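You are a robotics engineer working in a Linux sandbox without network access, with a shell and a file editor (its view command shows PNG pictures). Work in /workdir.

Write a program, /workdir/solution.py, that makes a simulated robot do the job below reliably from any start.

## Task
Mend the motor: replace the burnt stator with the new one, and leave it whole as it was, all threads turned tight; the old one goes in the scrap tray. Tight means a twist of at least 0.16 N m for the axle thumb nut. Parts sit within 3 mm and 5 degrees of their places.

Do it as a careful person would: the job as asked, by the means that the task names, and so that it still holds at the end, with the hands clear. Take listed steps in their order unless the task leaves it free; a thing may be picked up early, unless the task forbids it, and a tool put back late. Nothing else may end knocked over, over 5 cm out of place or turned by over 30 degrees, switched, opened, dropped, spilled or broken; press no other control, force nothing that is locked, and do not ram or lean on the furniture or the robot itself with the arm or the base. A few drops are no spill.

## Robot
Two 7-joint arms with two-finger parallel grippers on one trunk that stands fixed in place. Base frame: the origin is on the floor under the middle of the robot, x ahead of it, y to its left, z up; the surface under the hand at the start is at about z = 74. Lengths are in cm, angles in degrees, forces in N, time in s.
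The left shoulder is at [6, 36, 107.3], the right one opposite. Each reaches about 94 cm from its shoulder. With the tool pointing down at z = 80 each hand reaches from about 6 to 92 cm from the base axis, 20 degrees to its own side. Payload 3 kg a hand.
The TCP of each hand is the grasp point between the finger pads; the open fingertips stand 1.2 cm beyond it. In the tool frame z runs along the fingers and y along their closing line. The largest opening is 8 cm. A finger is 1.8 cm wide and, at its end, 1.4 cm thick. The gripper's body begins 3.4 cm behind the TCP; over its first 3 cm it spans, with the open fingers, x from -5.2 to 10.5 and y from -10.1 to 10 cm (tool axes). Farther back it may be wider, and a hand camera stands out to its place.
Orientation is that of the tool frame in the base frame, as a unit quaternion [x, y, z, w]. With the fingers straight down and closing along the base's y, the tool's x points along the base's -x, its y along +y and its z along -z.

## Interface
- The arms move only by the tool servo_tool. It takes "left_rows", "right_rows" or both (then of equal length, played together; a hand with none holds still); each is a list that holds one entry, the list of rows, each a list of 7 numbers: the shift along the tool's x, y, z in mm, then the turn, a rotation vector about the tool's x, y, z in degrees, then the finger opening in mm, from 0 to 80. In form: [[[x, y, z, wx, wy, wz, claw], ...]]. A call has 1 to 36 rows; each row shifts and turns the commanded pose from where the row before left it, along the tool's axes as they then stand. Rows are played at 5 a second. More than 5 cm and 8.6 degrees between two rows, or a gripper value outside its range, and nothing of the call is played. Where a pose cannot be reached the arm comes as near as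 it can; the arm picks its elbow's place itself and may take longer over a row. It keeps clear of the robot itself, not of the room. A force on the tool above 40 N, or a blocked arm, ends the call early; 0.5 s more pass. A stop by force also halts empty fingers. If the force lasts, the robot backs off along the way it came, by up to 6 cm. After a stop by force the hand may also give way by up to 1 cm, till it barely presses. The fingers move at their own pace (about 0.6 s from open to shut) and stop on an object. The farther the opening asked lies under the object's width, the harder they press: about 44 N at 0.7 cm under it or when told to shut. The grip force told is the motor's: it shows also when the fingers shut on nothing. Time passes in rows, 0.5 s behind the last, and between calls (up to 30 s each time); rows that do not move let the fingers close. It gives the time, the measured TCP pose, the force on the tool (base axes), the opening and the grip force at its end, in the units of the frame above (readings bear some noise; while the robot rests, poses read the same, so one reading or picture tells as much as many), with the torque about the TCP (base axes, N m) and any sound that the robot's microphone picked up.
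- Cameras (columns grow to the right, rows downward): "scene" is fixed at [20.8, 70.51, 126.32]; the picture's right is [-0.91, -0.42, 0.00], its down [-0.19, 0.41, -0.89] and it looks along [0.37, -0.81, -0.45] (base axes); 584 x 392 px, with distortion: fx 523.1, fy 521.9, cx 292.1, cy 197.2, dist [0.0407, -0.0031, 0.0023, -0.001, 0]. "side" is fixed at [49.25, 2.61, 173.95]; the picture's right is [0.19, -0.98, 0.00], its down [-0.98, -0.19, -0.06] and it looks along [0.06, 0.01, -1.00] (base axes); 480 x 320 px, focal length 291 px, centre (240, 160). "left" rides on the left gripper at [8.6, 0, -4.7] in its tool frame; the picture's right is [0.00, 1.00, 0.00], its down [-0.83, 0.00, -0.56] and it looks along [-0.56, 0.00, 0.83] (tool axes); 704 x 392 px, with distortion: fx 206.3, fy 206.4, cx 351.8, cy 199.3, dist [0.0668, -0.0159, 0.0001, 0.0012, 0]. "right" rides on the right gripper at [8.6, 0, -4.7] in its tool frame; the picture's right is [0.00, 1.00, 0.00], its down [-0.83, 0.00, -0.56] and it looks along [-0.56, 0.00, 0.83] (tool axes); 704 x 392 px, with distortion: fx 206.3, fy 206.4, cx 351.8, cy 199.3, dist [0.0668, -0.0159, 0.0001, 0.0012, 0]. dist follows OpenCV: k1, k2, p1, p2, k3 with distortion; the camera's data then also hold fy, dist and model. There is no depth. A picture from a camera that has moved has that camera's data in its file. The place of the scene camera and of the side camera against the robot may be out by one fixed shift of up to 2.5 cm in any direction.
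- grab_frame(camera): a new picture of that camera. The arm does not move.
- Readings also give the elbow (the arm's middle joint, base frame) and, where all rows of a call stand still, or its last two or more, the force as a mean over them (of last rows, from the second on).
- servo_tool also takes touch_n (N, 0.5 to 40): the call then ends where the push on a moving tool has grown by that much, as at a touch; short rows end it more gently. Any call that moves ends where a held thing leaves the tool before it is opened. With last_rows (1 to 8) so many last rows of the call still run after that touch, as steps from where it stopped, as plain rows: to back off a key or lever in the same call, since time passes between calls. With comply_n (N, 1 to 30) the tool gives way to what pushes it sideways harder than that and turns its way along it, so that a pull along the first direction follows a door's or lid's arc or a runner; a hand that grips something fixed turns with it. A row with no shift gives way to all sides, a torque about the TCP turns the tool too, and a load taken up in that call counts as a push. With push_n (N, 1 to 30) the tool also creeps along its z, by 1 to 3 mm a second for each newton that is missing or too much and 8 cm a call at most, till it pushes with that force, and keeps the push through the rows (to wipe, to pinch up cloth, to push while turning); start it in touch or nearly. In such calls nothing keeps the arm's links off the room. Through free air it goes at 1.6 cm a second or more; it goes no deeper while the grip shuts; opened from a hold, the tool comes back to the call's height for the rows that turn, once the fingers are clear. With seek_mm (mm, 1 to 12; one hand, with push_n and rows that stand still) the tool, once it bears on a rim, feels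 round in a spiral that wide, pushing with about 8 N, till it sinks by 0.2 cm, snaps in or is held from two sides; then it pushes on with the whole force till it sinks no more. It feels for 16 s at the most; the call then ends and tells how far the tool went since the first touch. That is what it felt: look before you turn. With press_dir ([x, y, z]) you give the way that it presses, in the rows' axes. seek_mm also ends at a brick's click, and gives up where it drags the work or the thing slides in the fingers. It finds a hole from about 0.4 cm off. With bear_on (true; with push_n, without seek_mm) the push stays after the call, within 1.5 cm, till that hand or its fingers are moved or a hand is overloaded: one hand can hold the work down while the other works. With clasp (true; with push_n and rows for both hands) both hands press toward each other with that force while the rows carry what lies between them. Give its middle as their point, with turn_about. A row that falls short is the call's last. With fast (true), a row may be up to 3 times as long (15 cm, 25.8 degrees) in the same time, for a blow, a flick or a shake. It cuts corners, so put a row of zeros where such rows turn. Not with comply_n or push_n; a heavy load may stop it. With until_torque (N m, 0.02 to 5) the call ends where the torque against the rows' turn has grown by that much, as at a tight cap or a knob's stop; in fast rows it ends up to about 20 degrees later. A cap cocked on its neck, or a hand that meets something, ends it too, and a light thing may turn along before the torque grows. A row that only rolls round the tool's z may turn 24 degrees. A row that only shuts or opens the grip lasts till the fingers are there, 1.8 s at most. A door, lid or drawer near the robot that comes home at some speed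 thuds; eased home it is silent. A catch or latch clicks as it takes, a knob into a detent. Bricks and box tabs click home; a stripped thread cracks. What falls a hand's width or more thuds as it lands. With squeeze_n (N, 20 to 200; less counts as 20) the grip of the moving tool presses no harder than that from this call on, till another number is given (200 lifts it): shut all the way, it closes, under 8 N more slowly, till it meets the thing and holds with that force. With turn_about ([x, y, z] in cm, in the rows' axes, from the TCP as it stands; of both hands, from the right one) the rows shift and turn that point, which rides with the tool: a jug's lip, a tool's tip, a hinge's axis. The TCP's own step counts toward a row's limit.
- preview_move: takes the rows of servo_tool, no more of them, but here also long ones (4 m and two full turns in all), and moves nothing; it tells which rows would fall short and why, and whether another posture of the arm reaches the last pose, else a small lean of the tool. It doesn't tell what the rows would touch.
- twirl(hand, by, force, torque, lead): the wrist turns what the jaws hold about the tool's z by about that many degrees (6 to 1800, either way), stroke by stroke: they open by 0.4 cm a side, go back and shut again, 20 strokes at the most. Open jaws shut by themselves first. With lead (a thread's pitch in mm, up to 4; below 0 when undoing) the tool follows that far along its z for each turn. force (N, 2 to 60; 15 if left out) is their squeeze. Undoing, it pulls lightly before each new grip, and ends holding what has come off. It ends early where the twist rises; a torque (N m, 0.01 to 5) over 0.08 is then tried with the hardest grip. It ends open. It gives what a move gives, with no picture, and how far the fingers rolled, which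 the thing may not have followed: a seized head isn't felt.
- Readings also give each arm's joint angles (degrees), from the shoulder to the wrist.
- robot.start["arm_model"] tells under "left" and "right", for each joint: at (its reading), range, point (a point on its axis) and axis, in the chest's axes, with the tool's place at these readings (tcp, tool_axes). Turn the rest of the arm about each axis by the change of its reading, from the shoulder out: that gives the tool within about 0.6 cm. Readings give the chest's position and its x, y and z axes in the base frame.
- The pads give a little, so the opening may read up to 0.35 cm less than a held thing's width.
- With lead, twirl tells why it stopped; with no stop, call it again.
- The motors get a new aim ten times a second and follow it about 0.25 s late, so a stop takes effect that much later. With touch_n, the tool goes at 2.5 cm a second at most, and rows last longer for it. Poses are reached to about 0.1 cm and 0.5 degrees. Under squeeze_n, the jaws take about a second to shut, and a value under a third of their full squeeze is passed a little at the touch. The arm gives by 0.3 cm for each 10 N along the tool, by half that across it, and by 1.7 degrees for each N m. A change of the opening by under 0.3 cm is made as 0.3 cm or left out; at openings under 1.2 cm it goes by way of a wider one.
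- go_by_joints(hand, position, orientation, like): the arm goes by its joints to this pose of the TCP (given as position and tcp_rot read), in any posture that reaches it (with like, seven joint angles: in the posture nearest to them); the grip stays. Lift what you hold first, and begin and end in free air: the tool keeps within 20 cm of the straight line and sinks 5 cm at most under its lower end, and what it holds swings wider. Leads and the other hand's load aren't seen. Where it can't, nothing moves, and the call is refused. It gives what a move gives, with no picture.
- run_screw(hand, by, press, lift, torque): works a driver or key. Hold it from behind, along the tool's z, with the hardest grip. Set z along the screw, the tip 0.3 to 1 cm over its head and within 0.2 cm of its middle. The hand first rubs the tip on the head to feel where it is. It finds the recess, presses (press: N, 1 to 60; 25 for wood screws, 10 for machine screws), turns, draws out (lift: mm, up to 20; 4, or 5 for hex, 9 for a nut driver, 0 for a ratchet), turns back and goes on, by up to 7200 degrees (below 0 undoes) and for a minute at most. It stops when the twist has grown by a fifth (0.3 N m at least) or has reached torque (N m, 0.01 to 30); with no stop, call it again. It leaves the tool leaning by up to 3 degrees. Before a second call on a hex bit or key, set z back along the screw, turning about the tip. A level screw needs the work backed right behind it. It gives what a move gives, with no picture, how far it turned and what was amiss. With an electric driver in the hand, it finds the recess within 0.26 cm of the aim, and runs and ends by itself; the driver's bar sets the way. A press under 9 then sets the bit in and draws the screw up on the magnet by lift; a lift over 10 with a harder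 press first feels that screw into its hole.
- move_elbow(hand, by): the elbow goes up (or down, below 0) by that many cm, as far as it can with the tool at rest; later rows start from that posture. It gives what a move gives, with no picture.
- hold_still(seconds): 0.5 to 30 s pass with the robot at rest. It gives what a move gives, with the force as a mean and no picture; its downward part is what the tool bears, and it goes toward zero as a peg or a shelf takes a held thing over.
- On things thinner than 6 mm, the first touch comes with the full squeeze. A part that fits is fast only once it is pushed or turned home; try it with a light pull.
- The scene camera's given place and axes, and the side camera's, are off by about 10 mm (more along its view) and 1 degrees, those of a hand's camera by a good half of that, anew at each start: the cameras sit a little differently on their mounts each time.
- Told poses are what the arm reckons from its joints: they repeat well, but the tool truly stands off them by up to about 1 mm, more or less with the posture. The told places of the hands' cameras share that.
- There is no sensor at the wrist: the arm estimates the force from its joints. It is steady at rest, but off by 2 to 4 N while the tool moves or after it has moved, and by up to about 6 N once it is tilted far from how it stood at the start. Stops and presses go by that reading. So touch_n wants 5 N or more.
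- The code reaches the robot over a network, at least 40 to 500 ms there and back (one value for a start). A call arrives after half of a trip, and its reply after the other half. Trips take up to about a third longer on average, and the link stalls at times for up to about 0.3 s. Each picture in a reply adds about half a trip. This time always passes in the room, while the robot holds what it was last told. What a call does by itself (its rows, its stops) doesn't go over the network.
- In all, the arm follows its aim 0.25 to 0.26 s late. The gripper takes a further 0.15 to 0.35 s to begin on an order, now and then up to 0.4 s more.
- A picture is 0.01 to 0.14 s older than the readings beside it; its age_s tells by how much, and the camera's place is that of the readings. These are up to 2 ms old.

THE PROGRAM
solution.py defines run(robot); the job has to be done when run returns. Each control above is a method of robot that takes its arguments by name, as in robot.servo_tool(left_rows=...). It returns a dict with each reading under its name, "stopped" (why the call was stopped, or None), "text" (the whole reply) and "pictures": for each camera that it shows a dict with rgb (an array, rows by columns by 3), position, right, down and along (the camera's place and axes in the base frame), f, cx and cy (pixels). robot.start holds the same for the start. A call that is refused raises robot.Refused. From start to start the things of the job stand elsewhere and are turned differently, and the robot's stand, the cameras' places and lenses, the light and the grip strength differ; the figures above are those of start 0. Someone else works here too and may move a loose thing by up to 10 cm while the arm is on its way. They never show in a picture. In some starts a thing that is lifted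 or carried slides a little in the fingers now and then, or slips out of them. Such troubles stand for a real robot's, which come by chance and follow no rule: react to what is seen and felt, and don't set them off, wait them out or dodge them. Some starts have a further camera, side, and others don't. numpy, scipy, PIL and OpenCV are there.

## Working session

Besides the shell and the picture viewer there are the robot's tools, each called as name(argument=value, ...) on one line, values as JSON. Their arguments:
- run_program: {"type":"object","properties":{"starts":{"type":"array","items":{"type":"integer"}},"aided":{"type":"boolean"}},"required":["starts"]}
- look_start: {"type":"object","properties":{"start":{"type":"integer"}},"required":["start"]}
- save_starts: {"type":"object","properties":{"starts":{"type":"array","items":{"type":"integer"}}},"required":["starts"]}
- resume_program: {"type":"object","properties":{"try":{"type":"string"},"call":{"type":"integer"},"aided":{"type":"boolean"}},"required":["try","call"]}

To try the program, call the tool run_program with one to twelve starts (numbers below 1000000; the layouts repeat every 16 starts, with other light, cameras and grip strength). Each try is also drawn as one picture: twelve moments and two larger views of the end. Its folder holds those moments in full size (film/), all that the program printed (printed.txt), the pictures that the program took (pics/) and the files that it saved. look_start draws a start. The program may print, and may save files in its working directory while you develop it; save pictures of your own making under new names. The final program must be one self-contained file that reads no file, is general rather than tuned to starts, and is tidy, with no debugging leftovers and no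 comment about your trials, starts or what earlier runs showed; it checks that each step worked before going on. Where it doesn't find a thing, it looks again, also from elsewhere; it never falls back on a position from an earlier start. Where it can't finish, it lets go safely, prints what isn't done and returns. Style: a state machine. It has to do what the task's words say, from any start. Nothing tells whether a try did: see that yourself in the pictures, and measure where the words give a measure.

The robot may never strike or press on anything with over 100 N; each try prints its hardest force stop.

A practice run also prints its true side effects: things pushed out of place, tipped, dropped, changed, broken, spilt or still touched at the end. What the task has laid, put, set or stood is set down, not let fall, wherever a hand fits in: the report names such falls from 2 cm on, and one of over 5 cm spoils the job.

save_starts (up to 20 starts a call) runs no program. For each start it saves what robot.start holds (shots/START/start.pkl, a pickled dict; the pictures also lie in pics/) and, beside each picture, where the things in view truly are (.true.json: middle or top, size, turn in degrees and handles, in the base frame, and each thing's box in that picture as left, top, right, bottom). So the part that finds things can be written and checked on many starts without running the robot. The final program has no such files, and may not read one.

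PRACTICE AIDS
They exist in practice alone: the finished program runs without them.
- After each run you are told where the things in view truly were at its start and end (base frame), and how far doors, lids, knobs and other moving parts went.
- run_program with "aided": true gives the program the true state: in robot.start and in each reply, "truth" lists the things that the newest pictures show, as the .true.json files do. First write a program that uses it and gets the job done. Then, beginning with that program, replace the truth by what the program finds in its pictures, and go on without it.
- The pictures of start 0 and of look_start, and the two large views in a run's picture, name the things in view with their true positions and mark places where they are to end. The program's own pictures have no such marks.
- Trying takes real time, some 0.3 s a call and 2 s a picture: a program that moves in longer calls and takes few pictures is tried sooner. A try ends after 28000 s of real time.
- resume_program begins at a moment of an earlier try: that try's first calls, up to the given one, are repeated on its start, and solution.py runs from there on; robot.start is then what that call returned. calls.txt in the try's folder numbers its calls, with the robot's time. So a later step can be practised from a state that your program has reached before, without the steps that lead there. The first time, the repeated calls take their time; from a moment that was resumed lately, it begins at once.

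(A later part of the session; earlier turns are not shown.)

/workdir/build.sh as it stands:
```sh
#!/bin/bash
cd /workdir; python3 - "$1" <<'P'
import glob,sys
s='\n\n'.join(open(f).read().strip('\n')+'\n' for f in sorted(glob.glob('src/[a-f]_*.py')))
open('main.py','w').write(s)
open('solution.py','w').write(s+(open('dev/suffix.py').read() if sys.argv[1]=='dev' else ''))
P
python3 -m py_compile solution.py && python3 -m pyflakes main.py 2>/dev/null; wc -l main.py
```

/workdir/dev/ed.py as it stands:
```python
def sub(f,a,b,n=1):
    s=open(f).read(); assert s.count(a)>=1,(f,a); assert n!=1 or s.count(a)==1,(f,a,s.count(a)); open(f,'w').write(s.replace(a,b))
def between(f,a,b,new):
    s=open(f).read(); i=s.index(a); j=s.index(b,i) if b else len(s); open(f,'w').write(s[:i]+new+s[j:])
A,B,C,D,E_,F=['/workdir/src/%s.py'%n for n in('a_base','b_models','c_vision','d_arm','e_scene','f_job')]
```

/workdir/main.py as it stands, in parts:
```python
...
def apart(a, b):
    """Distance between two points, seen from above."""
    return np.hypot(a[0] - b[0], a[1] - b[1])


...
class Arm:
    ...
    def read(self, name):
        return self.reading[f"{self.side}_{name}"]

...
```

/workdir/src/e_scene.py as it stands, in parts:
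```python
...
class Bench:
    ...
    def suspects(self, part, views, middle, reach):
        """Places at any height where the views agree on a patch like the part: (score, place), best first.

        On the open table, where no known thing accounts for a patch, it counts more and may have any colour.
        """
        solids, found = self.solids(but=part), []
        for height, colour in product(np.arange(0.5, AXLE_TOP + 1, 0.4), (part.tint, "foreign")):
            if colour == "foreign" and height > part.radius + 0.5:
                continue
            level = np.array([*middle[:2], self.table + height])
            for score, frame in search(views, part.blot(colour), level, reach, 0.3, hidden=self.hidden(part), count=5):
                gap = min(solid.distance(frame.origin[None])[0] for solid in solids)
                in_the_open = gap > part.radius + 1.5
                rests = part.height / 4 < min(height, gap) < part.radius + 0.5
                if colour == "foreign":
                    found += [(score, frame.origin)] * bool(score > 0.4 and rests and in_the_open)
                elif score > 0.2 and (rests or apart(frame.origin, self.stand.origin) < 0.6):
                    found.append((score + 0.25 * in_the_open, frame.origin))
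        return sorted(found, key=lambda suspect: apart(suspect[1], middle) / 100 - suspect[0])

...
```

```bash
cd /workdir; sed -n 340,700p src/f_job.py; cat dev/toss4.py; cat dev/suffix.py
```

```text
    def load(self):
        return np.zeros((0, 3)) if self.arm.held is None else self.arm.held.outward(self.part.skin())

    def cleared(self, pose, opening, room):
        """A pose, raised till the hand and its load have that much room."""
        pose, solids = np.array(pose, float), self.bench.solids()
        while pose[2] < self.bench.table + 34 and self.bench.room(
                solids, self.arm.within_reach(pose), opening, self.load()) < room:
            pose[2] += 0.7
        return pose

    def travel(self, goal, opening=None):
        """Go to a pose over whatever stands between. A load is carried low."""
        arm = self.arm
        opening = arm.opening if opening is None else opening
        arm.tuck_elbow()
        start, change, laden = arm.pose, goal - arm.pose, arm.held is not None
        count = int(max(np.hypot(*change[:2]) / (2 if laden else 3), np.hypot(*change[3:]) / 7) + 0.9)
        if count:
            way = start + change * np.linspace(0, 1, count + 1)[:, None]
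            way[:, 2] = (min if laden else max)(start[2], goal[2])
            heights = np.array([self.cleared(pose, max(opening, arm.gap), CLEARANCE)[2] for pose in way])
            heights[[0, -1]] = np.maximum(heights[[0, -1]], (start[2], goal[2]))
            heights = np.minimum(np.maximum.accumulate(heights), np.maximum.accumulate(heights[::-1])[::-1])
            steps = np.abs(np.subtract.outer(np.arange(count + 1), np.arange(count + 1)))
            way[:, 2] = (heights - 1.5 * np.maximum(steps - 1, 0)).max(axis=1)
            way = [arm.within_reach(pose) for pose in way]
            if way[0][2] > start[2] + 0.1:
                arm.move(way[0], 2.5)
            arm.opening = opening
            if not arm.send([row for pose in way[1:] for row in arm.rows_to(pose, 4)] + arm.rows_rest(1)):
                raise Trouble("the hand met something on its way")
        arm.opening = opening
        if np.abs(goal - arm.pose).max() > 0.01 or not laden and abs(arm.gap - opening) > 0.3:
            arm.move(goal, 2.0)
        if laden:
            self.check_grip()

    def look_from(self, place, height, yaw):
        pose = self.cleared((*place[:2], self.bench.table + height, yaw, 0), 8, 1.9)
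        self.travel(self.arm.within_reach(pose), 8 if self.arm.held is None else None)
        return self.arm.look()

    def look_round(self, place, height):
        """Pictures from three sides of a place, or of the nearest one in reach; by the arm that is out, if it can."""
        def poses(arm):
            nearest = [arm.within_reach((*place[:2], self.bench.table + height, yaw, 0)) for yaw in (-90, 0, 90)]
            return [pose for pose in nearest if arm.reaches(pose, 0)]

        def cost(arm):
            short = max((apart(pose, place) for pose in poses(arm)), default=0)
            return 5 * (arm is not self.arm) + short - 20 * len(poses(arm))

        arm, views = self.use(min(self.arms, key=cost)), []
        for pose in poses(arm)[::-1 if arm.pose[3] > 0 else 1]:
            with suppress(OutOfReach):
                views.append(self.look_from(place, height, pose[3]))
        return views or [arm.look()]

    def calibrate(self):
        """Fit the camera's mount and the stand to views from three sides; gives the stand and the views."""
        arm, stand, first = self.arm, self.bench.stand, self.main is None
        views = [self.bench.overviews[self.arms.index(arm)], self.look_from(stand.origin, 24, 0)]
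        if first:
            (_, stand), = search(views[1:], MOTOR_MARKS, stand.origin, 5, 0.5, stand.yaw + np.arange(-12, 13, 3))
        spread = SLIDING_TURNING if first else NEARLY_FIXED
        stand, _ = fit(views, plate_outline, stand, spread, (12, 8, 5), MOUNT_SPREAD)
        views += [self.look_from(stand.origin, 14.5, yaw * arm.outwards) for yaw in (65, -90)]
        stand, _ = fit(views, plate_outline, stand, spread, (30, 20, 12, 8, 5), MOUNT_SPREAD)
        if first:
            stand = max((stand, stand @ Frame.at(0, 0, 0, 180)),
                        key=lambda frame: fit(views, stand_outline, frame, FIXED, (2.5,))[1])
        stand, share = fit(views, stand_outline, stand, spread, (4, 3, 2, 1.5), MOUNT_SPREAD)
        if share < 0.45:
            arm.mount[:] = 0
            raise Trouble("the stand's outline does not fit the pictures")
        return stand, views

    # ------------------------------------------------------------ planning

    def is_next(self, part):
        stack = [other for other in self.bench.stack() if other is not part]
        return stack + [part] == self.rebuilt[:len(stack) + 1]

    def destination(self, arm, held):
        """The pose and opening at which an arm can leave the part where it belongs now; else None."""
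        bench, part = self.bench, self.part
        if part is self.burnt:
            spots = [(np.hypot(x, y), bench.tray.outward((x, y, TRAY_FLOOR)))
                     for x, y in product((0, -1.5, 1.5), (0, -2.2, 2.2))]
            return self.plan_set_down(arm, held, spots, bench.tray.yaw + np.arange(-360, 360, 15))
        if arm is not self.main or not self.is_next(part):
            return None
        seat = bench.on_axle(part.seat, bench.stand.yaw + part.home)
        home = (seat @ held.inverse() @ DOWN).yaw
        yaws = self.turn_range()[1:] if part is self.nut else home + np.arange(-360, 361, part.period)
        poses = [placing(part, held, seat.origin, yaw) for yaw in yaws]
        return bench.roomiest([((abs(pose[3]) + 2 * abs(wrap(pose[3] - home))) / 60, pose, part.width + 1.6)
                               for pose in poses if abs(pose[4]) < 3 and arm.reaches(pose, 0.2)], bench.backdrop())

    def plan_set_down(self, arm, held, spots, yaws):
        """The best pose and opening for laying the part on one of the spots; on its rim it has to be taken again."""
        bench, part, options = self.bench, self.part, []
        solids, (_, tilt) = bench.solids(but=part), release_lean(held)
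        for (cost, place), yaw in product(spots, yaws):
            pose = placing(part, held, place, yaw)
            again = (*pose[:2], place[2] + 1.8, yaw, LEAN_RANGE[int(tilt < 0)])
            if arm.reaches(pose) and (abs(tilt) < 45 or arm.reaches(again, 2) and bench.room(solids, again, 8) > 0.5):
                options += [(cost + abs(yaw) / 60 + extra, pose, part.width + 2 * slack) for slack, extra in SLACKS]
        return bench.roomiest(options, solids)

    def plan_parking(self):
        """A pose and opening for laying the part down near by, with room round it, for the arm that needs it next."""
        arm, bench, part = self.arm, self.bench, self.part
        taker = self.main
        if part is self.burnt:
            taker = min(self.arms, key=lambda arm: apart(arm.shoulder, bench.tray.origin))
        places = bench.stand.origin + [(x, y, 0) for x in range(-32, 13, 2) for y in range(-32, 33, 2)]
        ways = np.linspace((*arm.pose[:2], bench.table), places, 10) + (0, 0, 0.5)
        gaps = np.min([solid.distance(ways.reshape(-1, 3)) for solid in bench.solids(but=part)], axis=0)
        gaps = gaps.reshape(10, -1) - part.radius
        over_things, over_tray, gaps = (gaps < 1.5).mean(axis=0), bench.in_tray(ways[2:], -3).any(axis=0), gaps[-1]
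        costs = (np.hypot(*(places[:, :2] - arm.pose[:2]).T) * (0.25 + 0.5 * over_things) + 8 * over_tray
                 + np.maximum(7 - gaps, 0) * 1.5 + 8 * ~bench.is_bare_table(places, part.radius + 6.5))
        usable = (gaps > 2.5) & bench.is_bare_table(places, part.radius + 2.5) & ~bench.in_tray(places)
        spots = [(cost, place) for cost, place in zip(costs[usable], places[usable])
                 if all(each.reaches((*place, 0, 0), 3) for each in (arm, taker))]
        plan = self.plan_set_down(arm, arm.held, sorted(spots, key=lambda spot: spot[0])[:25], range(-180, 181, 30))
        if plan is None:
            raise Trouble("there is no free place for it")
        return plan

    def grasps(self):
        """The ways in which the fingers can lie round the part: (cost, pose, width across)."""
        bench, part = self.bench, self.part
        on_axle, askew, points = bench.is_on_axle(part), bench.is_askew(part), part.frame.outward(part.skin())
        middle, third = points.mean(axis=0), part.flats[1] / 3
        for flat, off in product(part.flat_yaws(), (0,) if on_axle else (0, -third, third)):
            yaw = flat + off
            skew = abs(tool_frame((0, 0, 0, yaw, 0)).axes[:, 1] @ part.frame.axes[:, 2])
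            width = part.width * np.sqrt(1 - min(skew, 1) ** 2) + part.height * skew
            for lean in (0,) if on_axle or skew > 0.35 else LEANS:
                release, tilt = release_lean(tool_frame((0, 0, 0, yaw, lean)).inverse() @ part.frame)
                undone = min(abs(tilt), 60 + abs(abs(tilt) - 90)) + 20 * skew if skew <= 0.35 else 140 - 20 * skew
                cost = (abs(lean) + abs(release)) / 8 + abs(yaw) / 60 + undone + 3 * (off != 0 and not askew)
                deep = max(middle[2] + 0.55, points[:, 2].min() + 0.13 + tip_depth(lean))
                shallow = middle[2] + 0.1 + tip_depth(lean)
                for share in (0,) if on_axle else (0, 0.5, 1):
                    pose = np.array([*middle[:2], deep + share * (shallow - deep), yaw, lean])
                    missed = sum((np.abs(pose - miss) < (0.6, 0.6, 0.2, 20, 10)).all() for miss in self.misses)
                    yield cost + 9 * share + 12 * missed, pose, width

    def plan_grasp(self):
        """The pose, opening and arm that take the part with most room, and if they can straight to its place."""
        bench, part = self.bench, self.part
        on_axle, options, onward = bench.is_on_axle(part), [], {}
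        for (cost, pose, width), arm in product(self.grasps(), self.arms):
            if not arm.reaches(pose, 0.2 if on_axle and arm is self.main else 0.6):
                continue
            direct = not bench.is_askew(part) and (pose[4] % 15 if part is self.burnt else pose[4]) == 0
            key = (arm, pose[3] if part.period == 360 else None, pose[4]) if direct else None
            if key not in onward:
                onward[key] = key and self.destination(arm, tool_frame(pose).inverse() @ part.frame)
            cost += 2 * (arm is not self.main) + (7 if onward[key] is None else abs(onward[key][0][3]) / 60)
            options += [(cost + extra, pose, width + 2 * slack, arm) for slack, extra in SLACKS]
        plan = bench.roomiest(options, bench.backdrop() if on_axle else bench.solids(but=part))
        if plan is None:
            raise Trouble("no hand has room to take it")
        return plan

    # ------------------------------------------------------------ handling

    def is_gripping(self):
        return self.arm.opening + 0.3 < self.arm.gap < np.hypot(2 * self.part.radius, self.part.height)

    def check_grip(self):
        if not self.is_gripping():
            raise Trouble("it is not between the fingers")

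    def look_again(self, just_found):
        """How the pose of a grasp changes by a look from right over the part; None if that is too much."""
        part, planned = self.part, self.part.frame
        self.last_seen = planned.origin
        part.frame = self.bench.spot(part, [self.arm.look()], planned.origin, 13) or (planned if just_found else None)
        if part.frame is None:
            return None
        shift, turn = part.frame.origin - planned.origin, wrap(part.frame.yaw - planned.yaw, part.period)
        return np.array([*shift, turn, 0]) if np.linalg.norm(shift) < 0.35 and abs(turn) < 6 else None

    def lift(self):
        """Raise the part that the fingers have shut on, till it is clear of the axle or of the loose things."""
        arm, bench, part = self.arm, self.bench, self.part
        askew, points, rise = bench.is_askew(part), part.frame.outward(part.skin()), HOVER
        if apart(points.mean(axis=0), bench.stand.origin) < part.radius + 1.5:
            rise = bench.table + AXLE_TOP + CLEARANCE + 0.2 - points[:, 2].min()
        arm.held, part.frame = arm.tool.inverse() @ part.frame, None
        arm.held.origin[1] = 0
        arm.move(arm.pose + rise * UP, 0.6)
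        self.check_grip()
        return self.park if askew else self.carry

    def measure_load(self, view):
        """Find how the part sits in the fingers; False if it does not sit square."""
        arm, part = self.arm, self.part
        guess = arm.tool @ arm.held
        frame, share = fit([view], part.outline, guess, FLOATING, CLOSING_IN)
        if abs(frame.origin[2] - guess.origin[2]) < 0.15:
            frame, share = fit([view], part.outline, guess, SLIDING, CLOSING_IN)
        frame = with_turn(view, part, frame) if share > 0.4 else None
        if frame is not None:
            arm.held = arm.tool.inverse() @ frame
        return frame is not None

    def set_down(self, pose, opening):
        arm = self.arm
        if arm.feel(pose + 1.1 * UP, 6):
            arm.feel(pose - 0.6 * UP, 5, 0.14, bearing=True)
        self.check_grip()
        if arm.tool.origin[2] > pose[2] + 1.4:
            self.bench.clutter.append(Solid.cylinder(Frame.at(*pose[:2], self.bench.table), 3, 0, 2.5))
            raise Trouble("something lies under it")
        self.let_go(opening)

    def let_go(self, opening):
        """Open the fingers and rise from the part."""
        arm = self.arm
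        if arm.held is not None:
            self.part.frame = Frame.at(*arm.tool.outward(arm.held.origin), (arm.tool @ arm.held).yaw)
        self.last_seen, arm.held = self.part.frame.origin, None
        arm.grip(opening, bearing=True)
        arm.send(arm.rows_to(arm.pose + 1.5 * UP, 0.5) + arm.rows_to(arm.pose + (HOVER - 1.5) * UP, 1.4)
                 + arm.rows_rest(1))

    def find_tray(self, view):
        """Measure the tray again, since it is loose and may have been moved."""
        bench = self.bench
        if bench.spot_tray([view], bench.tray.origin, 12):
            return
        for x, y in LOOKOUTS[:4]:
            if bench.spot_tray([self.look_from(bench.tray.origin + (x / 2, y / 2, 0), 20, 0)], bench.tray.origin, 25):
                return
        raise Trouble("the tray is not to be seen")

    def check_scrap(self):
        view = self.look_from(self.bench.tray.origin + (4, 0, 0), 14, 0)
        self.find_tray(view)
        self.last_seen = self.bench.tray.origin
        self.burnt.frame = self.bench.spot(self.burnt, [view], self.last_seen, 13)

    # ------------------------------------------------------------ the nut

    def turn_range(self):
        """The lowest and highest yaw between which the main hand turns freely over the axle."""
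        bench, arm = self.bench, self.main
        place = bench.on_axle(self.nut.seat + GRIP).origin
        ends = []
        for step in (-5, 5):
            yaw = middle = round(arm.bearing(place) / 2)
            while abs(yaw - middle) < 110 and arm.reaches((*place, yaw + step, 0), 0) and bench.room(
                    bench.backdrop(), (*place, yaw + step, 0), NUT_OPEN) > 1.5:
                yaw += step
            ends.append(yaw)
        return ends

    def stroke(self):
        """The lowest and highest yaw of a stroke, both with the fingers on the nut's flats."""
        low, high = self.turn_range()
        yaws = [yaw for yaw in self.nut.flat_yaws() if low <= yaw <= high]
        if len(yaws) < 2:
            raise Trouble("the hand has no room to turn")
        return yaws[0], yaws[-1]

    def go_round_nut(self, yaw):
        """Bring the open fingers round the nut on the axle, at a yaw."""
        arm, nut = self.arm, self.nut
        pose = np.array([*nut.frame.origin, yaw, 0]) + (GRIP - 0.05) * UP
        if np.linalg.norm(arm.pose[:3] - pose[:3]) < 0.6:
            arm.send(arm.rows_round(nut.frame.origin, yaw - arm.pose[3]) + arm.rows_to(pose))
            return
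        self.travel(pose + 2.5 * UP, NUT_OPEN)
        if not arm.feel(pose, 8):
            raise Trouble("the fingers met something on the way down")
        arm.settle(pose)

    def turn_nut(self, turn, press=0.0, **options):
        """Shut the fingers and turn the nut along its thread; False if the turn was stopped."""
        arm, nut = self.arm, self.nut
        before = arm.pose[3]
        rows = arm.rows_grip(NUT_SHUT) + arm.rows_to(arm.pose - press * UP)
        done = arm.send(rows + arm.rows_round(nut.frame.origin, turn, PITCH * turn / 360), True, **options)
        self.check_grip()
        turn = arm.pose[3] - before
        height = max(nut.seat, nut.frame.origin[2] - self.bench.table + PITCH * turn / 360)
        nut.frame = self.bench.on_axle(height, nut.frame.yaw + turn)
        return done

    def nut_is_threaded(self):
        """Whether the nut holds against a light pull."""
        arm = self.arm
        before = arm.tool.origin[2]
        arm.send(arm.rows_to(arm.pose + 0.35 * UP), bearing=True)
        threaded = arm.tool.origin[2] - before < 0.15
        arm.send(arm.rows_to(arm.pose - 0.35 * UP), bearing=True)
        return threaded

    def nut_resists(self):
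        """Turn the nut on in small steps; whether it bears the twist that it needs.

        The wrist's torque is only an estimate, so the fingers have to tell the same: their
        squeeze gives the twist at which the nut stays behind and prises them apart.
        """
        arm = self.arm
        self.go_round_nut(self.stroke()[1])
        idle, at_wrist, narrowest, twist = arm.read("moment")[2], 0.0, np.inf, 0.0
        for step in (0, *[7.5] * 8):
            self.turn_nut(-step)
            at_wrist = max(at_wrist, arm.read("moment")[2] - idle)
            narrowest = min(narrowest, arm.gap)
            if arm.gap > narrowest + 0.07:
                twist = min(at_wrist, arm.read("grasp_force") * NUT_FLAT)
            if twist > 1.25 * NUT_TWIST:
                break
        arm.grip(NUT_OPEN, bearing=True)
        return twist > 1.25 * NUT_TWIST


def run(robot):
    Job(robot).work()

# ======== slip harness: recovery test ========
import random
MOST_STEPS, MOST_SETBACKS = 400, 25
_send = Arm.send
def send(self, rows, bearing=False, **options):
    job = _J['job']
    if self.held is None or bearing or options or len(rows) < 4 or _J.get('slips', 0) >= 4 or _J['state'] in ('recover', 'start_thread'):
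        return _send(self, rows, bearing, **options)
    rnd = _J.setdefault('rnd', random.Random(int(self.shoulder[2] * 1e4 + job.bench.stand.origin[0] * 1e5)))
    if rnd.random() > 0.016 * len(rows): return _send(self, rows, bearing, **options)
    _J['slips'] = _J.get('slips', 0) + 1
    k = rnd.randrange(0, len(rows) - 2); wide = 10 * min(8, self.gap + 1.0)
    print('TOSS', job.part.name, 'row', k, 'of', len(rows))
    rows = (rows[:k] + [r[:6] + [wide] for r in rows[k:k + 5]])[:34] + [[0.0] * 6 + [wide]] * 2
    _send(self, rows, True); self.take_reading_as_aim(); self.opening = wide / 10
    raise Trouble('tossed')
Arm.send = send


# ======== dev only ========
import pickle, time as _time
np.set_printoptions(precision=2, suppress=True, linewidth=220)
_J = {}
import builtins as _b
_log = open('log.txt', 'w')
def print(*a):
    _b.print(*a, file=_log, flush=True)
    if str(a[0]).startswith(('NOT DONE', 'END', 'Could')): _b.print(str(a[0])[:70])
_NAMES = {'bell': 'motor bell', 'collar': 'brass collar', 'thumb nut': 'axle thumb nut', 'burnt stator': 'burnt stator', 'new stator': 'new stator'}
class _Spy:
    def __init__(s, robot): s._r = robot; s.n = 0; s.t = 0; s.truth = {}; s.last = None
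    def __getattr__(s, k):
        f = getattr(s._r, k)
        if k in ('start', 'Refused'): return f
        def g(**kw):
            if s.n > 1000: raise SystemExit('call cap')
            r = f(**kw); s.n += 1; s.t = r.get('time', s.t); s.last = r
            if k == 'grab_frame': s.truth = {o['name']: o for o in r.get('truth') or [] if 'centre' in o}
            heard = [l for l in r['text'].split('\n') if l.startswith('heard')]
            if heard or (r.get('stopped') and 'as much as was asked' not in r['stopped'] and 'it sank and' not in r['stopped']): print('      [%d] %s %s' % (s.n, (r.get('stopped') or '')[:110], heard or ''))
            return r
        return g
def _tr(part):
    o = _J['spy'].truth.get(_NAMES[part.name])
    return None if o is None else (o['centre'][:2], o['foot_top_z'][0], o['yaw'], o['tilt'])
def _fr(f): return None if f is None else '%s y%.1f t%.0f' % (f.origin, f.yaw, f.tilt)
_look = Arm.look
def look(self):
    v = _look(self); spy = _J['spy']; job = _J['job']; r = spy.last
    pic = dict(r['pictures'][self.side])
    pickle.dump(dict(pic=pic, p=self.tool.origin, q=self.read('tcp_rot'), gap=self.gap, truth=r.get('truth'), mount=self.mount.copy(), state=_J.get('state'), part=job.part and job.part.name, side=self.side,
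                     held=None if self.held is None else (self.held.origin, self.held.axes), stand=None if job.bench.stand is None else (job.bench.stand.origin, job.bench.stand.yaw),
                     tray=job.bench.tray and (job.bench.tray.origin, job.bench.tray.yaw), leaflet=job.bench.leaflet and (job.bench.leaflet.origin, job.bench.leaflet.yaw),
                     known={p.name: p.frame and (p.frame.origin, p.frame.axes) for p in job.bench.parts}), open('v%03d.pkl' % spy.n, 'wb'))
    return v
Arm.look = look
def _wrap(cls, name, after):
    f = getattr(cls, name)
    def g(self, *a, **k):
        r = f(self, *a, **k); after(self, r, *a, **k); return r
    g.__name__ = name
    setattr(cls, name, g)
def _state(name):
    f = getattr(Job, name)
    def g(self):
        _J['state'] = name
        if name not in ('choose', 'carry'): print('[%d t%.0f] %s %s' % (_J['spy'].n, _J['spy'].t, name, self.part.name if self.part else ''))
        return f(self)
    g.__name__ = name
    setattr(Job, name, g)
for _n in _STATES if '_STATES' in globals() else 'survey measure choose find unscrew pick carry park scrap fit_on start_thread screw_down inspect finish recover'.split(): _state(_n)
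_wrap(Job, 'measure', lambda s, r: print('   stand', _fr(s.bench.stand), 'tray', _fr(s.bench.tray), 'leaflet', _fr(s.bench.leaflet), s.arm.side, s.arm.mount, 'range', s.turn_range()))
_wrap(Job, 'plan_grasp', lambda s, r: print('   grasp', r[0], r[1], r[2].side))
_wrap(Job, 'plan_parking', lambda s, r: print('   parking', r[0], r[1]))
_wrap(Bench, 'spot', lambda s, r, part, *a: print('   spot v%03d' % _J['spy'].n, part.name, _fr(r), 'T', _tr(part)))
_wrap(Bench, 'spot_tray', lambda s, r, *a: print('   tray v%03d' % _J['spy'].n, r, _fr(s.tray), 'T', [(o['centre'][:2], o['yaw']) for k, o in _J['spy'].truth.items() if k == 'scrap tray']))
_wrap(Bench, 'identify', lambda s, r, part, v, p: print('   identify v%03d' % _J['spy'].n, part.name, 'at', p, '->', _fr(r), 'T', _tr(part)))
_ml = Job.measure_load
def measure_load(self, view):
    h = self.arm.held; r = _ml(self, view); g = self.arm.held
    st, sh = fit([view], stand_outline, self.bench.stand, SLIDING, (3, 2, 1.5))
    print('   load v%03d' % _J['spy'].n, r, h.origin, '->', g.origin, 'turn %.1f' % wrap(g.yaw - h.yaw), _fr(self.arm.tool @ g), 'T', _tr(self.part), 'stand d', (st.origin - self.bench.stand.origin)[:2], '%.2f' % sh, 'yaw %.0f gap %.2f' % (self.arm.pose[3], self.arm.gap))
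    return r
Job.measure_load = measure_load
def _felt(s, r, pose, force, step=0.4, bearing=False):
    if not r and step > 0.2: print('   feel', r, 'at', s.tool.origin, 'under %.2f' % (s.tool.outward(s.held.origin)[2] - _J['job'].bench.table if s.held else 0), 'F', s.read('wrist_force'))
_wrap(Arm, 'feel', _felt)
_wrap(Job, 'nut_is_threaded', lambda s, r: (not r or _J['state'] != 'unscrew') and print('   threaded', r, 'h %.2f' % (s.nut.frame.origin[2] - s.bench.table)))
_wrap(Job, 'turn_nut', lambda s, r, *a, **k: r or print('   turn stopped h %.2f' % (s.nut.frame.origin[2] - s.bench.table), 'gap', s.arm.gap, 'M', s.arm.read('moment')))
_wrap(Job, 'nut_resists', lambda s, r: print('   resists', r))
_tn = Job.turn_nut
def turn_nut(self, turn, *a, **k):
    r = _tn(self, turn, *a, **k)
    if abs(turn) < 8: print('     step M %.2f gap %.2f F %.0f' % (self.arm.read('moment')[2], self.arm.gap, self.arm.read('grasp_force')))
    return r
Job.turn_nut = turn_nut
_wrap(Arm, 'press', lambda s, r, f, **k: print('   press', f, s.read('wrist_force'), s.tool.origin, 'under %.2f' % (s.tool.outward(s.held.origin)[2] - _J['job'].bench.table), [l[-24:] for l in s.reading['text'].split('\n') if 'first touch' in l]))
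_wrap(Arm, 'seek', lambda s, r: print('   press seek', s.tool.origin, 'under %.2f' % (s.tool.outward(s.held.origin)[2] - _J['job'].bench.table), [l[-24:] for l in s.reading['text'].split('\n') if 'first touch' in l]))
_te = Arm.tuck_elbow
def tuck_elbow(self):
    e = np.array(self.read('elbow')); off = apart(e, self.shoulder) * np.sin(np.radians(self.bearing(e) - self.bearing(self.pose)))
    _te(self)
    if abs(off) > 9: print('   elbow', self.side, '%.0f' % off, e, '->', self.read('elbow'))
Arm.tuck_elbow = tuck_elbow
def run(robot):
    _J['spy'] = _Spy(robot); _J['job'] = Job(_J['spy']); t = _time.process_time()
    _J['job'].work()
    print('END calls %d t %.0f cpu %.0f' % (_J['spy'].n, _J['spy'].t, _time.process_time() - t))
```

```bash
cd /workdir; cp -r src tmp/src_036; python3 - <<'P'
exec(open('dev/ed.py').read())
sub(E_, '''                if colour == "foreign":
                    found += [(score, frame.origin)] * bool(score > 0.4 and rests and in_the_open)
                elif score > 0.2 and (rests or apart(frame.origin, self.stand.origin) < 0.6):
                    found.append((score + 0.25 * in_the_open, frame.origin))
''', '''                on_axle = apart(frame.origin, self.stand.origin) < 0.6
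                if colour == "foreign" and score > 0.4 and rests and in_the_open:
                    found.append((score, frame.origin))
                elif colour == part.tint and score > 0.2 and (rests or on_axle):
                    found.append((score + 0.25 * in_the_open, frame.origin))
''')
P
./build.sh dev; cat dev/toss4.py >> solution.py; python3 -m py_compile solution.py; awk 'length>120' main.py; cat dev/lg.sh; ls runs | tail
```

```text
1668 main.py
                        for frame, _ in sorted(rough, key=lambda result: -result[1])[:10]), key=lambda result: result[1])
#!/bin/bash
grep -v "step M\|   spot\|   tray\|   press\|threaded\|resists\|   elbow\|turn stopped\|   load\|   stand" runs/$1/log.txt | sed 's/  */ /g; s/array//g' | cut -c1-${2:-150}
035_start10
035_start12
035_start2
035_start26
035_start3
035_start4
035_start5
035_start6
035_start8
035_start9
```

run_program(starts=[2,1,12,155,156,157,158,159,160,161,162,163], aided=true)

```text
start 2: the program ran to its end; ended at 606 s after 331 calls; force stops 0; side effects: none; picture: runs/036_start2/film.png
truly, at the start (base frame, cm): new stator middle [61.5, -16.5, 74.7], turned 129.0 degrees; brass collar middle [70.5, -16.0, 81.5], turned -90.0 degrees; motor bell middle [70.5, -16.0, 79.9], turned -90.0 degrees; axle thumb nut middle [70.5, -16.0, 82.6], turned -90.0 degrees; burnt stator middle [70.5, -16.0, 79.5], turned -90.0 degrees; scrap tray top [72.0, 8.0, 74.4], turned -90.0 degrees; scrap tray middle [72.0, 8.0, 75.5], turned -90.0 degrees
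truly, at the end (base frame, cm): new stator middle [70.5, -16.0, 79.5], turned -90.0 degrees; brass collar middle [70.5, -16.0, 81.5], turned -91.0 degrees; motor bell middle [70.5, -16.0, 79.9], turned -88.0 degrees; axle thumb nut middle [70.5, -16.0, 82.6], turned 64.0 degrees; burnt stator middle [70.5, 7.9, 75.1], turned -90.0 degrees; scrap tray top [72.0, 8.0, 74.4], turned -90.0 degrees
END calls 331 t 606 cpu 22

start 1: the program ran to its end; ended at 1072 s after 554 calls; force stops 0; side effects: none; picture: runs/036_start1/film.png
truly, at the start (base frame, cm): new stator middle [56.7, -10.9, 74.7], turned -9.0 degrees; brass collar middle [70.5, -6.0, 81.5], turned -90.0 degrees; motor bell middle [70.5, -6.0, 79.9], turned -90.0 degrees; axle thumb nut middle [70.5, -6.0, 82.6], turned -90.0 degrees; burnt stator middle [70.5, -6.0, 79.5], turned -90.0 degrees; scrap tray top [72.0, 18.0, 74.4], turned -90.0 degrees; scrap tray middle [72.0, 18.0, 75.5], turned -90.0 degrees
truly, at the end (base frame, cm): new stator middle [70.5, -6.0, 79.5], turned -90.0 degrees; brass collar middle [70.5, -6.0, 81.5], turned -112.0 degrees; motor bell middle [70.5, -6.0, 79.9], turned -89.0 degrees; axle thumb nut middle [70.5, -6.0, 82.6], turned -70.0 degrees; burnt stator middle [67.7, 16.0, 76.8], turned -19.0 degrees; scrap tray top [72.0, 18.0, 74.4], turned -90.0 degrees
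END calls 554 t 1072 cpu 65

start 12: the program ran to its end; ended at 861 s after 462 calls; force stops 0; side effects: none; picture: runs/036_start12/film.png
truly, at the start (base frame, cm): new stator middle [62.4, -28.9, 74.7], turned -126.0 degrees; brass collar middle [80.5, -11.0, 81.5], turned -90.0 degrees; motor bell middle [80.5, -11.0, 79.9], turned -90.0 degrees; axle thumb nut middle [80.5, -11.0, 82.6], turned -90.0 degrees; burnt stator middle [80.5, -11.0, 79.5], turned -90.0 degrees; scrap tray top [82.0, 13.0, 74.4], turned -90.0 degrees; leaflet middle [96.4, -20.4, 87.3], turned -93.0 degrees; scrap tray middle [82.0, 13.0, 75.5], turned -90.0 degrees
truly, at the end (base frame, cm): new stator middle [80.5, -11.0, 79.5], turned -91.0 degrees; brass collar middle [80.5, -11.0, 81.5], turned 135.0 degrees; motor bell middle [80.5, -11.0, 79.9], turned -40.0 degrees; axle thumb nut middle [80.5, -11.0, 82.6], turned -84.0 degrees; burnt stator middle [80.5, 13.1, 75.1], turned -90.0 degrees; scrap tray top [82.0, 13.0, 74.4], turned -90.0 degrees
END calls 462 t 861 cpu 55

start 155: the program ran to its end; ended at 838 s after 446 calls; force stops 0; side effects: none; picture: runs/036_start155/film.png
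truly, at the start (base frame, cm): new stator middle [69.6, -23.2, 74.7], turned -4.0 degrees; brass collar middle [75.5, -6.0, 81.5], turned -90.0 degrees; motor bell middle [75.5, -6.0, 79.9], turned -90.0 degrees; axle thumb nut middle [75.5, -6.0, 82.6], turned -90.0 degrees; burnt stator middle [75.5, -6.0, 79.5], turned -90.0 degrees; scrap tray top [77.0, 18.0, 74.4], turned -90.0 degrees; scrap tray middle [77.0, 18.0, 75.5], turned -90.0 degrees
truly, at the end (base frame, cm): new stator middle [75.5, -6.0, 79.5], turned -91.0 degrees; brass collar middle [75.5, -6.0, 81.5], turned -90.0 degrees; motor bell middle [75.5, -6.0, 79.9], turned -88.0 degrees; axle thumb nut middle [75.5, -6.0, 82.6], turned -80.0 degrees; burnt stator middle [76.9, 17.9, 75.1], turned -139.0 degrees; scrap tray top [77.0, 18.0, 74.4], turned -90.0 degrees
END calls 446 t 838 cpu 57

start 156: the program ran to its end; ended at 654 s after 370 calls; force stops 0; side effects: none; picture: runs/036_start156/film.png
truly, at the start (base frame, cm): new stator middle [62.4, -28.9, 74.7], turned -126.0 degrees; brass collar middle [80.5, -11.0, 81.5], turned -90.0 degrees; motor bell middle [80.5, -11.0, 79.9], turned -90.0 degrees; axle thumb nut middle [80.5, -11.0, 82.6], turned -90.0 degrees; burnt stator middle [80.5, -11.0, 79.5], turned -90.0 degrees; scrap tray top [82.0, 13.0, 74.4], turned -90.0 degrees; scrap tray middle [82.0, 13.0, 75.5], turned -90.0 degrees
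truly, at the end (base frame, cm): new stator middle [80.5, -11.0, 79.5], turned -90.0 degrees; brass collar middle [80.5, -11.0, 81.5], turned -90.0 degrees; motor bell middle [80.5, -11.0, 79.9], turned -88.0 degrees; axle thumb nut middle [80.5, -11.0, 82.6], turned 8.0 degrees; burnt stator middle [80.4, 12.8, 75.1], turned -91.0 degrees; scrap tray top [82.0, 13.0, 74.4], turned -90.0 degrees
END calls 370 t 654 cpu 35

start 157: the program ran to its end; ended at 695 s after 386 calls; force stops 0; side effects: none; picture: runs/036_start157/film.png
truly, at the start (base frame, cm): new stator middle [81.1, -25.2, 74.7], turned -98.0 degrees; brass collar middle [75.5, -6.0, 81.5], turned -90.0 degrees; motor bell middle [75.5, -6.0, 79.9], turned -90.0 degrees; axle thumb nut middle [75.5, -6.0, 82.6], turned -90.0 degrees; burnt stator middle [75.5, -6.0, 79.5], turned -90.0 degrees; scrap tray top [77.0, 18.0, 74.4], turned -90.0 degrees; scrap tray middle [77.0, 18.0, 75.5], turned -90.0 degrees
truly, at the end (base frame, cm): new stator middle [75.5, -6.0, 79.5], turned -90.0 degrees; brass collar middle [75.5, -6.0, 81.5], turned -89.0 degrees; motor bell middle [75.5, -6.0, 79.9], turned -92.0 degrees; axle thumb nut middle [75.5, -6.0, 82.6], turned -81.0 degrees; burnt stator middle [77.0, 17.9, 75.1], turned -86.0 degrees; scrap tray top [77.0, 18.0, 74.4], turned -90.0 degrees
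END calls 386 t 694 cpu 59

start 158: the program ran to its end; ended at 825 s after 395 calls; force stops 0; side effects: none; picture: runs/036_start158/film.png
truly, at the start (base frame, cm): new stator middle [68.3, -17.2, 74.7], turned 171.0 degrees; brass collar middle [75.5, -11.0, 81.5], turned -90.0 degrees; motor bell middle [75.5, -11.0, 79.9], turned -90.0 degrees; axle thumb nut middle [75.5, -11.0, 82.6], turned -90.0 degrees; burnt stator middle [75.5, -11.0, 79.5], turned -90.0 degrees; scrap tray top [77.0, 13.0, 74.4], turned -90.0 degrees; scrap tray middle [77.0, 13.0, 75.5], turned -90.0 degrees
truly, at the end (base frame, cm): new stator middle [75.5, -11.0, 79.5], turned -90.0 degrees; brass collar middle [75.5, -11.0, 81.5], turned -90.0 degrees; motor bell middle [75.5, -11.0, 79.9], turned -91.0 degrees; axle thumb nut middle [75.5, -11.0, 82.6], turned -62.0 degrees; burnt stator middle [77.0, 12.9, 75.1], turned -70.0 degrees; scrap tray top [77.0, 13.0, 74.4], turned -90.0 degrees
END calls 395 t 825 cpu 49

start 159: the program ran to its end; ended at 744 s after 383 calls; force stops 0; side effects: none; picture: runs/036_start159/film.png
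truly, at the start (base frame, cm): new stator middle [70.4, -36.4, 74.7], turned 102.0 degrees; brass collar middle [75.5, -11.0, 81.5], turned -90.0 degrees; motor bell middle [75.5, -11.0, 79.9], turned -90.0 degrees; axle thumb nut middle [75.5, -11.0, 82.6], turned -90.0 degrees; burnt stator middle [75.5, -11.0, 79.5], turned -90.0 degrees; scrap tray top [77.0, 13.0, 74.4], turned -90.0 degrees; scrap tray middle [77.0, 13.0, 75.5], turned -90.0 degrees
truly, at the end (base frame, cm): new stator middle [75.5, -11.0, 79.5], turned -90.0 degrees; brass collar middle [75.5, -11.0, 81.5], turned -90.0 degrees; motor bell middle [75.5, -11.0, 79.9], turned -91.0 degrees; axle thumb nut middle [75.5, -11.0, 82.6], turned -83.0 degrees; burnt stator middle [77.0, 12.9, 75.1], turned -120.0 degrees; scrap tray top [77.0, 13.0, 74.4], turned -90.0 degrees
END calls 383 t 744 cpu 35

start 160: the program ran to its end; ended at 1366 s after 716 calls; force stops 0; side effects: none; picture: runs/036_start160/film.png
truly, at the start (base frame, cm): new stator middle [47.9, -11.1, 74.7], turned 106.0 degrees; brass collar middle [65.5, -1.0, 81.5], turned -90.0 degrees; motor bell middle [65.5, -1.0, 79.9], turned -90.0 degrees; axle thumb nut middle [65.5, -1.0, 82.6], turned -90.0 degrees; burnt stator middle [65.5, -1.0, 79.5], turned -90.0 degrees; scrap tray top [67.0, 23.0, 74.4], turned -90.0 degrees; scrap tray middle [67.0, 23.0, 75.5], turned -90.0 degrees; leaflet middle [91.5, 8.4, 87.3], turned -74.0 degrees
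truly, at the end (base frame, cm): new stator middle [65.5, -1.0, 79.5], turned -90.0 degrees; brass collar middle [65.5, -1.0, 81.5], turned -92.0 degrees; motor bell middle [65.5, -1.0, 79.9], turned -89.0 degrees; axle thumb nut middle [65.5, -1.0, 82.6], turned -99.0 degrees; burnt stator middle [67.0, 22.9, 75.1], turned -120.0 degrees; scrap tray top [67.0, 23.0, 74.4], turned -90.0 degrees
END calls 716 t 1366 cpu 98

start 161: the program ran to its end; ended at 572 s after 298 calls; force stops 0; side effects: none; picture: runs/036_start161/film.png
truly, at the start (base frame, cm): new stator middle [56.7, -10.9, 74.7], turned -9.0 degrees; brass collar middle [70.5, -6.0, 81.5], turned -90.0 degrees; motor bell middle [70.5, -6.0, 79.9], turned -90.0 degrees; axle thumb nut middle [70.5, -6.0, 82.6], turned -90.0 degrees; burnt stator middle [70.5, -6.0, 79.5], turned -90.0 degrees; scrap tray top [72.0, 18.0, 74.4], turned -90.0 degrees; scrap tray middle [72.0, 18.0, 75.5], turned -90.0 degrees
truly, at the end (base frame, cm): new stator middle [70.5, -6.0, 79.5], turned -89.0 degrees; brass collar middle [70.5, -6.0, 81.5], turned -91.0 degrees; motor bell middle [70.5, -6.0, 79.9], turned -91.0 degrees; axle thumb nut middle [70.5, -6.0, 82.6], turned -80.0 degrees; burnt stator middle [71.8, 17.8, 75.1], turned -60.0 degrees; scrap tray top [72.0, 18.0, 74.4], turned -90.0 degrees
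END calls 298 t 572 cpu 16

start 162: the program ran to its end; ended at 833 s after 461 calls; force stops 0; side effects: none; picture: runs/036_start162/film.png
truly, at the start (base frame, cm): new stator middle [61.5, -16.5, 74.7], turned 129.0 degrees; brass collar middle [70.5, -16.0, 81.5], turned -90.0 degrees; motor bell middle [70.5, -16.0, 79.9], turned -90.0 degrees; axle thumb nut middle [70.5, -16.0, 82.6], turned -90.0 degrees; burnt stator middle [70.5, -16.0, 79.5], turned -90.0 degrees; scrap tray top [72.0, 8.0, 74.4], turned -90.0 degrees; scrap tray middle [72.0, 8.0, 75.5], turned -90.0 degrees
truly, at the end (base frame, cm): new stator middle [70.5, -16.0, 79.5], turned -90.0 degrees; brass collar middle [70.5, -16.0, 81.5], turned -147.0 degrees; motor bell middle [70.5, -16.0, 79.9], turned -102.0 degrees; axle thumb nut middle [70.5, -16.0, 82.6], turned -84.0 degrees; burnt stator middle [70.4, 7.9, 75.1], turned -180.0 degrees; scrap tray top [72.0, 8.0, 74.4], turned -90.0 degrees
END calls 461 t 833 cpu 66

start 163: the program ran to its end; ended at 783 s after 372 calls; force stops 0; side effects: none; picture: runs/036_start163/film.png
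truly, at the start (base frame, cm): new stator middle [70.8, -28.1, 74.7], turned 105.0 degrees; brass collar middle [65.5, -11.0, 81.5], turned -90.0 degrees; motor bell middle [65.5, -11.0, 79.9], turned -90.0 degrees; axle thumb nut middle [65.5, -11.0, 82.6], turned -90.0 degrees; burnt stator middle [65.5, -11.0, 79.5], turned -90.0 degrees; scrap tray top [67.0, 13.0, 74.4], turned -90.0 degrees; scrap tray middle [67.0, 13.0, 75.5], turned -90.0 degrees
truly, at the end (base frame, cm): new stator middle [65.5, -11.0, 79.5], turned -90.0 degrees; brass collar middle [65.5, -11.0, 81.5], turned -91.0 degrees; motor bell middle [65.5, -11.0, 79.9], turned -91.0 degrees; axle thumb nut middle [65.5, -11.0, 82.6], turned -125.0 degrees; burnt stator middle [66.9, 13.0, 75.1], turned -39.0 degrees; scrap tray top [67.0, 13.0, 74.4], turned -90.0 degrees
END calls 372 t 783 cpu 43
```

```bash
cd /workdir; for r in runs/036_*; do echo "== $r"; grep -h "Setback\|TOSS\|NOT\|mended\|not to be found" $r/log.txt | cut -c1-110; done; cat runs/036_start1/printed.txt; ls runs/036_start1 | head -50 | tr '\n' ' '
```

```text
== runs/036_start1
TOSS burnt stator row 1 of 13
Setback in 'scrap' (burnt stator): tossed
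TOSS burnt stator row 5 of 10
Setback in 'scrap' (burnt stator): tossed
TOSS collar row 5 of 8
Setback in 'pick' (collar): tossed
TOSS thumb nut row 1 of 19
Setback in 'fit_on' (thumb nut): tossed
The motor is mended: new stator in, nut tight, burnt stator in the tray.
== runs/036_start12
TOSS collar row 2 of 11
Setback in 'park' (collar): tossed
TOSS bell row 6 of 12
Setback in 'fit_on' (bell): tossed
TOSS bell row 5 of 8
Setback in 'pick' (bell): tossed
TOSS bell row 5 of 20
Setback in 'park' (bell): tossed
Setback in 'pick' (bell): it is not between the fingers
The motor is mended: new stator in, nut tight, burnt stator in the tray.
== runs/036_start155
TOSS bell row 3 of 11
Setback in 'pick' (bell): tossed
TOSS burnt stator row 3 of 8
Setback in 'pick' (burnt stator): tossed
TOSS burnt stator row 5 of 20
Setback in 'scrap' (burnt stator): tossed
TOSS burnt stator row 2 of 8
Setback in 'pick' (burnt stator): tossed
The motor is mended: new stator in, nut tight, burnt stator in the tray.
== runs/036_start156
TOSS thumb nut row 8 of 17
Setback in 'park' (thumb nut): tossed
Setback in 'fit_on' (new stator): it slipped from the fingers
The motor is mended: new stator in, nut tight, burnt stator in the tray.
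== runs/036_start157
TOSS bell row 3 of 11
Setback in 'park' (bell): tossed
TOSS burnt stator row 1 of 9
Setback in 'scrap' (burnt stator): tossed
TOSS burnt stator row 1 of 7
Setback in 'scrap' (burnt stator): tossed
TOSS new stator row 5 of 8
Setback in 'pick' (new stator): tossed
The motor is mended: new stator in, nut tight, burnt stator in the tray.
== runs/036_start158
TOSS thumb nut row 9 of 17
Setback in 'park' (thumb nut): tossed
TOSS bell row 3 of 11
Setback in 'pick' (bell): tossed
TOSS burnt stator row 6 of 14
Setback in 'park' (burnt stator): tossed
Setback in 'pick' (burnt stator): it slipped from the fingers
TOSS bell row 0 of 8
Setback in 'pick' (bell): tossed
The motor is mended: new stator in, nut tight, burnt stator in the tray.
== runs/036_start159
TOSS bell row 0 of 11
Setback in 'park' (bell): tossed
TOSS bell row 12 of 31
Setback in 'fit_on' (bell): tossed
The motor is mended: new stator in, nut tight, burnt stator in the tray.
== runs/036_start160
TOSS thumb nut row 1 of 17
Setback in 'park' (thumb nut): tossed
Setback in 'pick' (thumb nut): it is not between the fingers
The thumb nut is not to be found.
Setback in 'pick' (thumb nut): the fingers met something on the way down
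Setback in 'pick' (thumb nut): the fingers met something on the way down
TOSS new stator row 0 of 5
Setback in 'fit_on' (new stator): tossed
TOSS collar row 1 of 9
Setback in 'fit_on' (collar): tossed
The motor is mended: new stator in, nut tight, burnt stator in the tray.
== runs/036_start161
The motor is mended: new stator in, nut tight, burnt stator in the tray.
== runs/036_start162
TOSS burnt stator row 4 of 11
Setback in 'pick' (burnt stator): tossed
TOSS burnt stator row 8 of 17
Setback in 'scrap' (burnt stator): tossed
TOSS bell row 0 of 4
Setback in 'fit_on' (bell): tossed
TOSS collar row 3 of 8
Setback in 'pick' (collar): tossed
Setback in 'fit_on' (collar): it slipped from the fingers
The motor is mended: new stator in, nut tight, burnt stator in the tray.
== runs/036_start163
TOSS collar row 2 of 7
Setback in 'pick' (collar): tossed
Setback in 'scrap' (burnt stator): it slipped from the fingers
TOSS thumb nut row 1 of 19
Setback in 'fit_on' (thumb nut): tossed
TOSS thumb nut row 8 of 22
Setback in 'fit_on' (thumb nut): tossed
The motor is mended: new stator in, nut tight, burnt stator in the tray.
== runs/036_start2
TOSS thumb nut row 1 of 17
Setback in 'park' (thumb nut): tossed
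TOSS new stator row 3 of 8
Setback in 'pick' (new stator): tossed
The motor is mended: new stator in, nut tight, burnt stator in the tray.
END calls 554 t 1072 cpu 65
calls.txt film film.png log.txt pics printed.txt solution.py v003.pkl v004.pkl v010.pkl v013.pkl v015.pkl v018.pkl v025.pkl v027.pkl v029.pkl v031.pkl v091.pkl v104.pkl v118.pkl v124.pkl v127.pkl v129.pkl v143.pkl v145.pkl v148.pkl v150.pkl v153.pkl v155.pkl v158.pkl v160.pkl v163.pkl v165.pkl v168.pkl v170.pkl v189.pkl v191.pkl v193.pkl v195.pkl v201.pkl v211.pkl v213.pkl v215.pkl v218.pkl v220.pkl v222.pkl v225.pkl v227.pkl v229.pkl v232.pkl 
```

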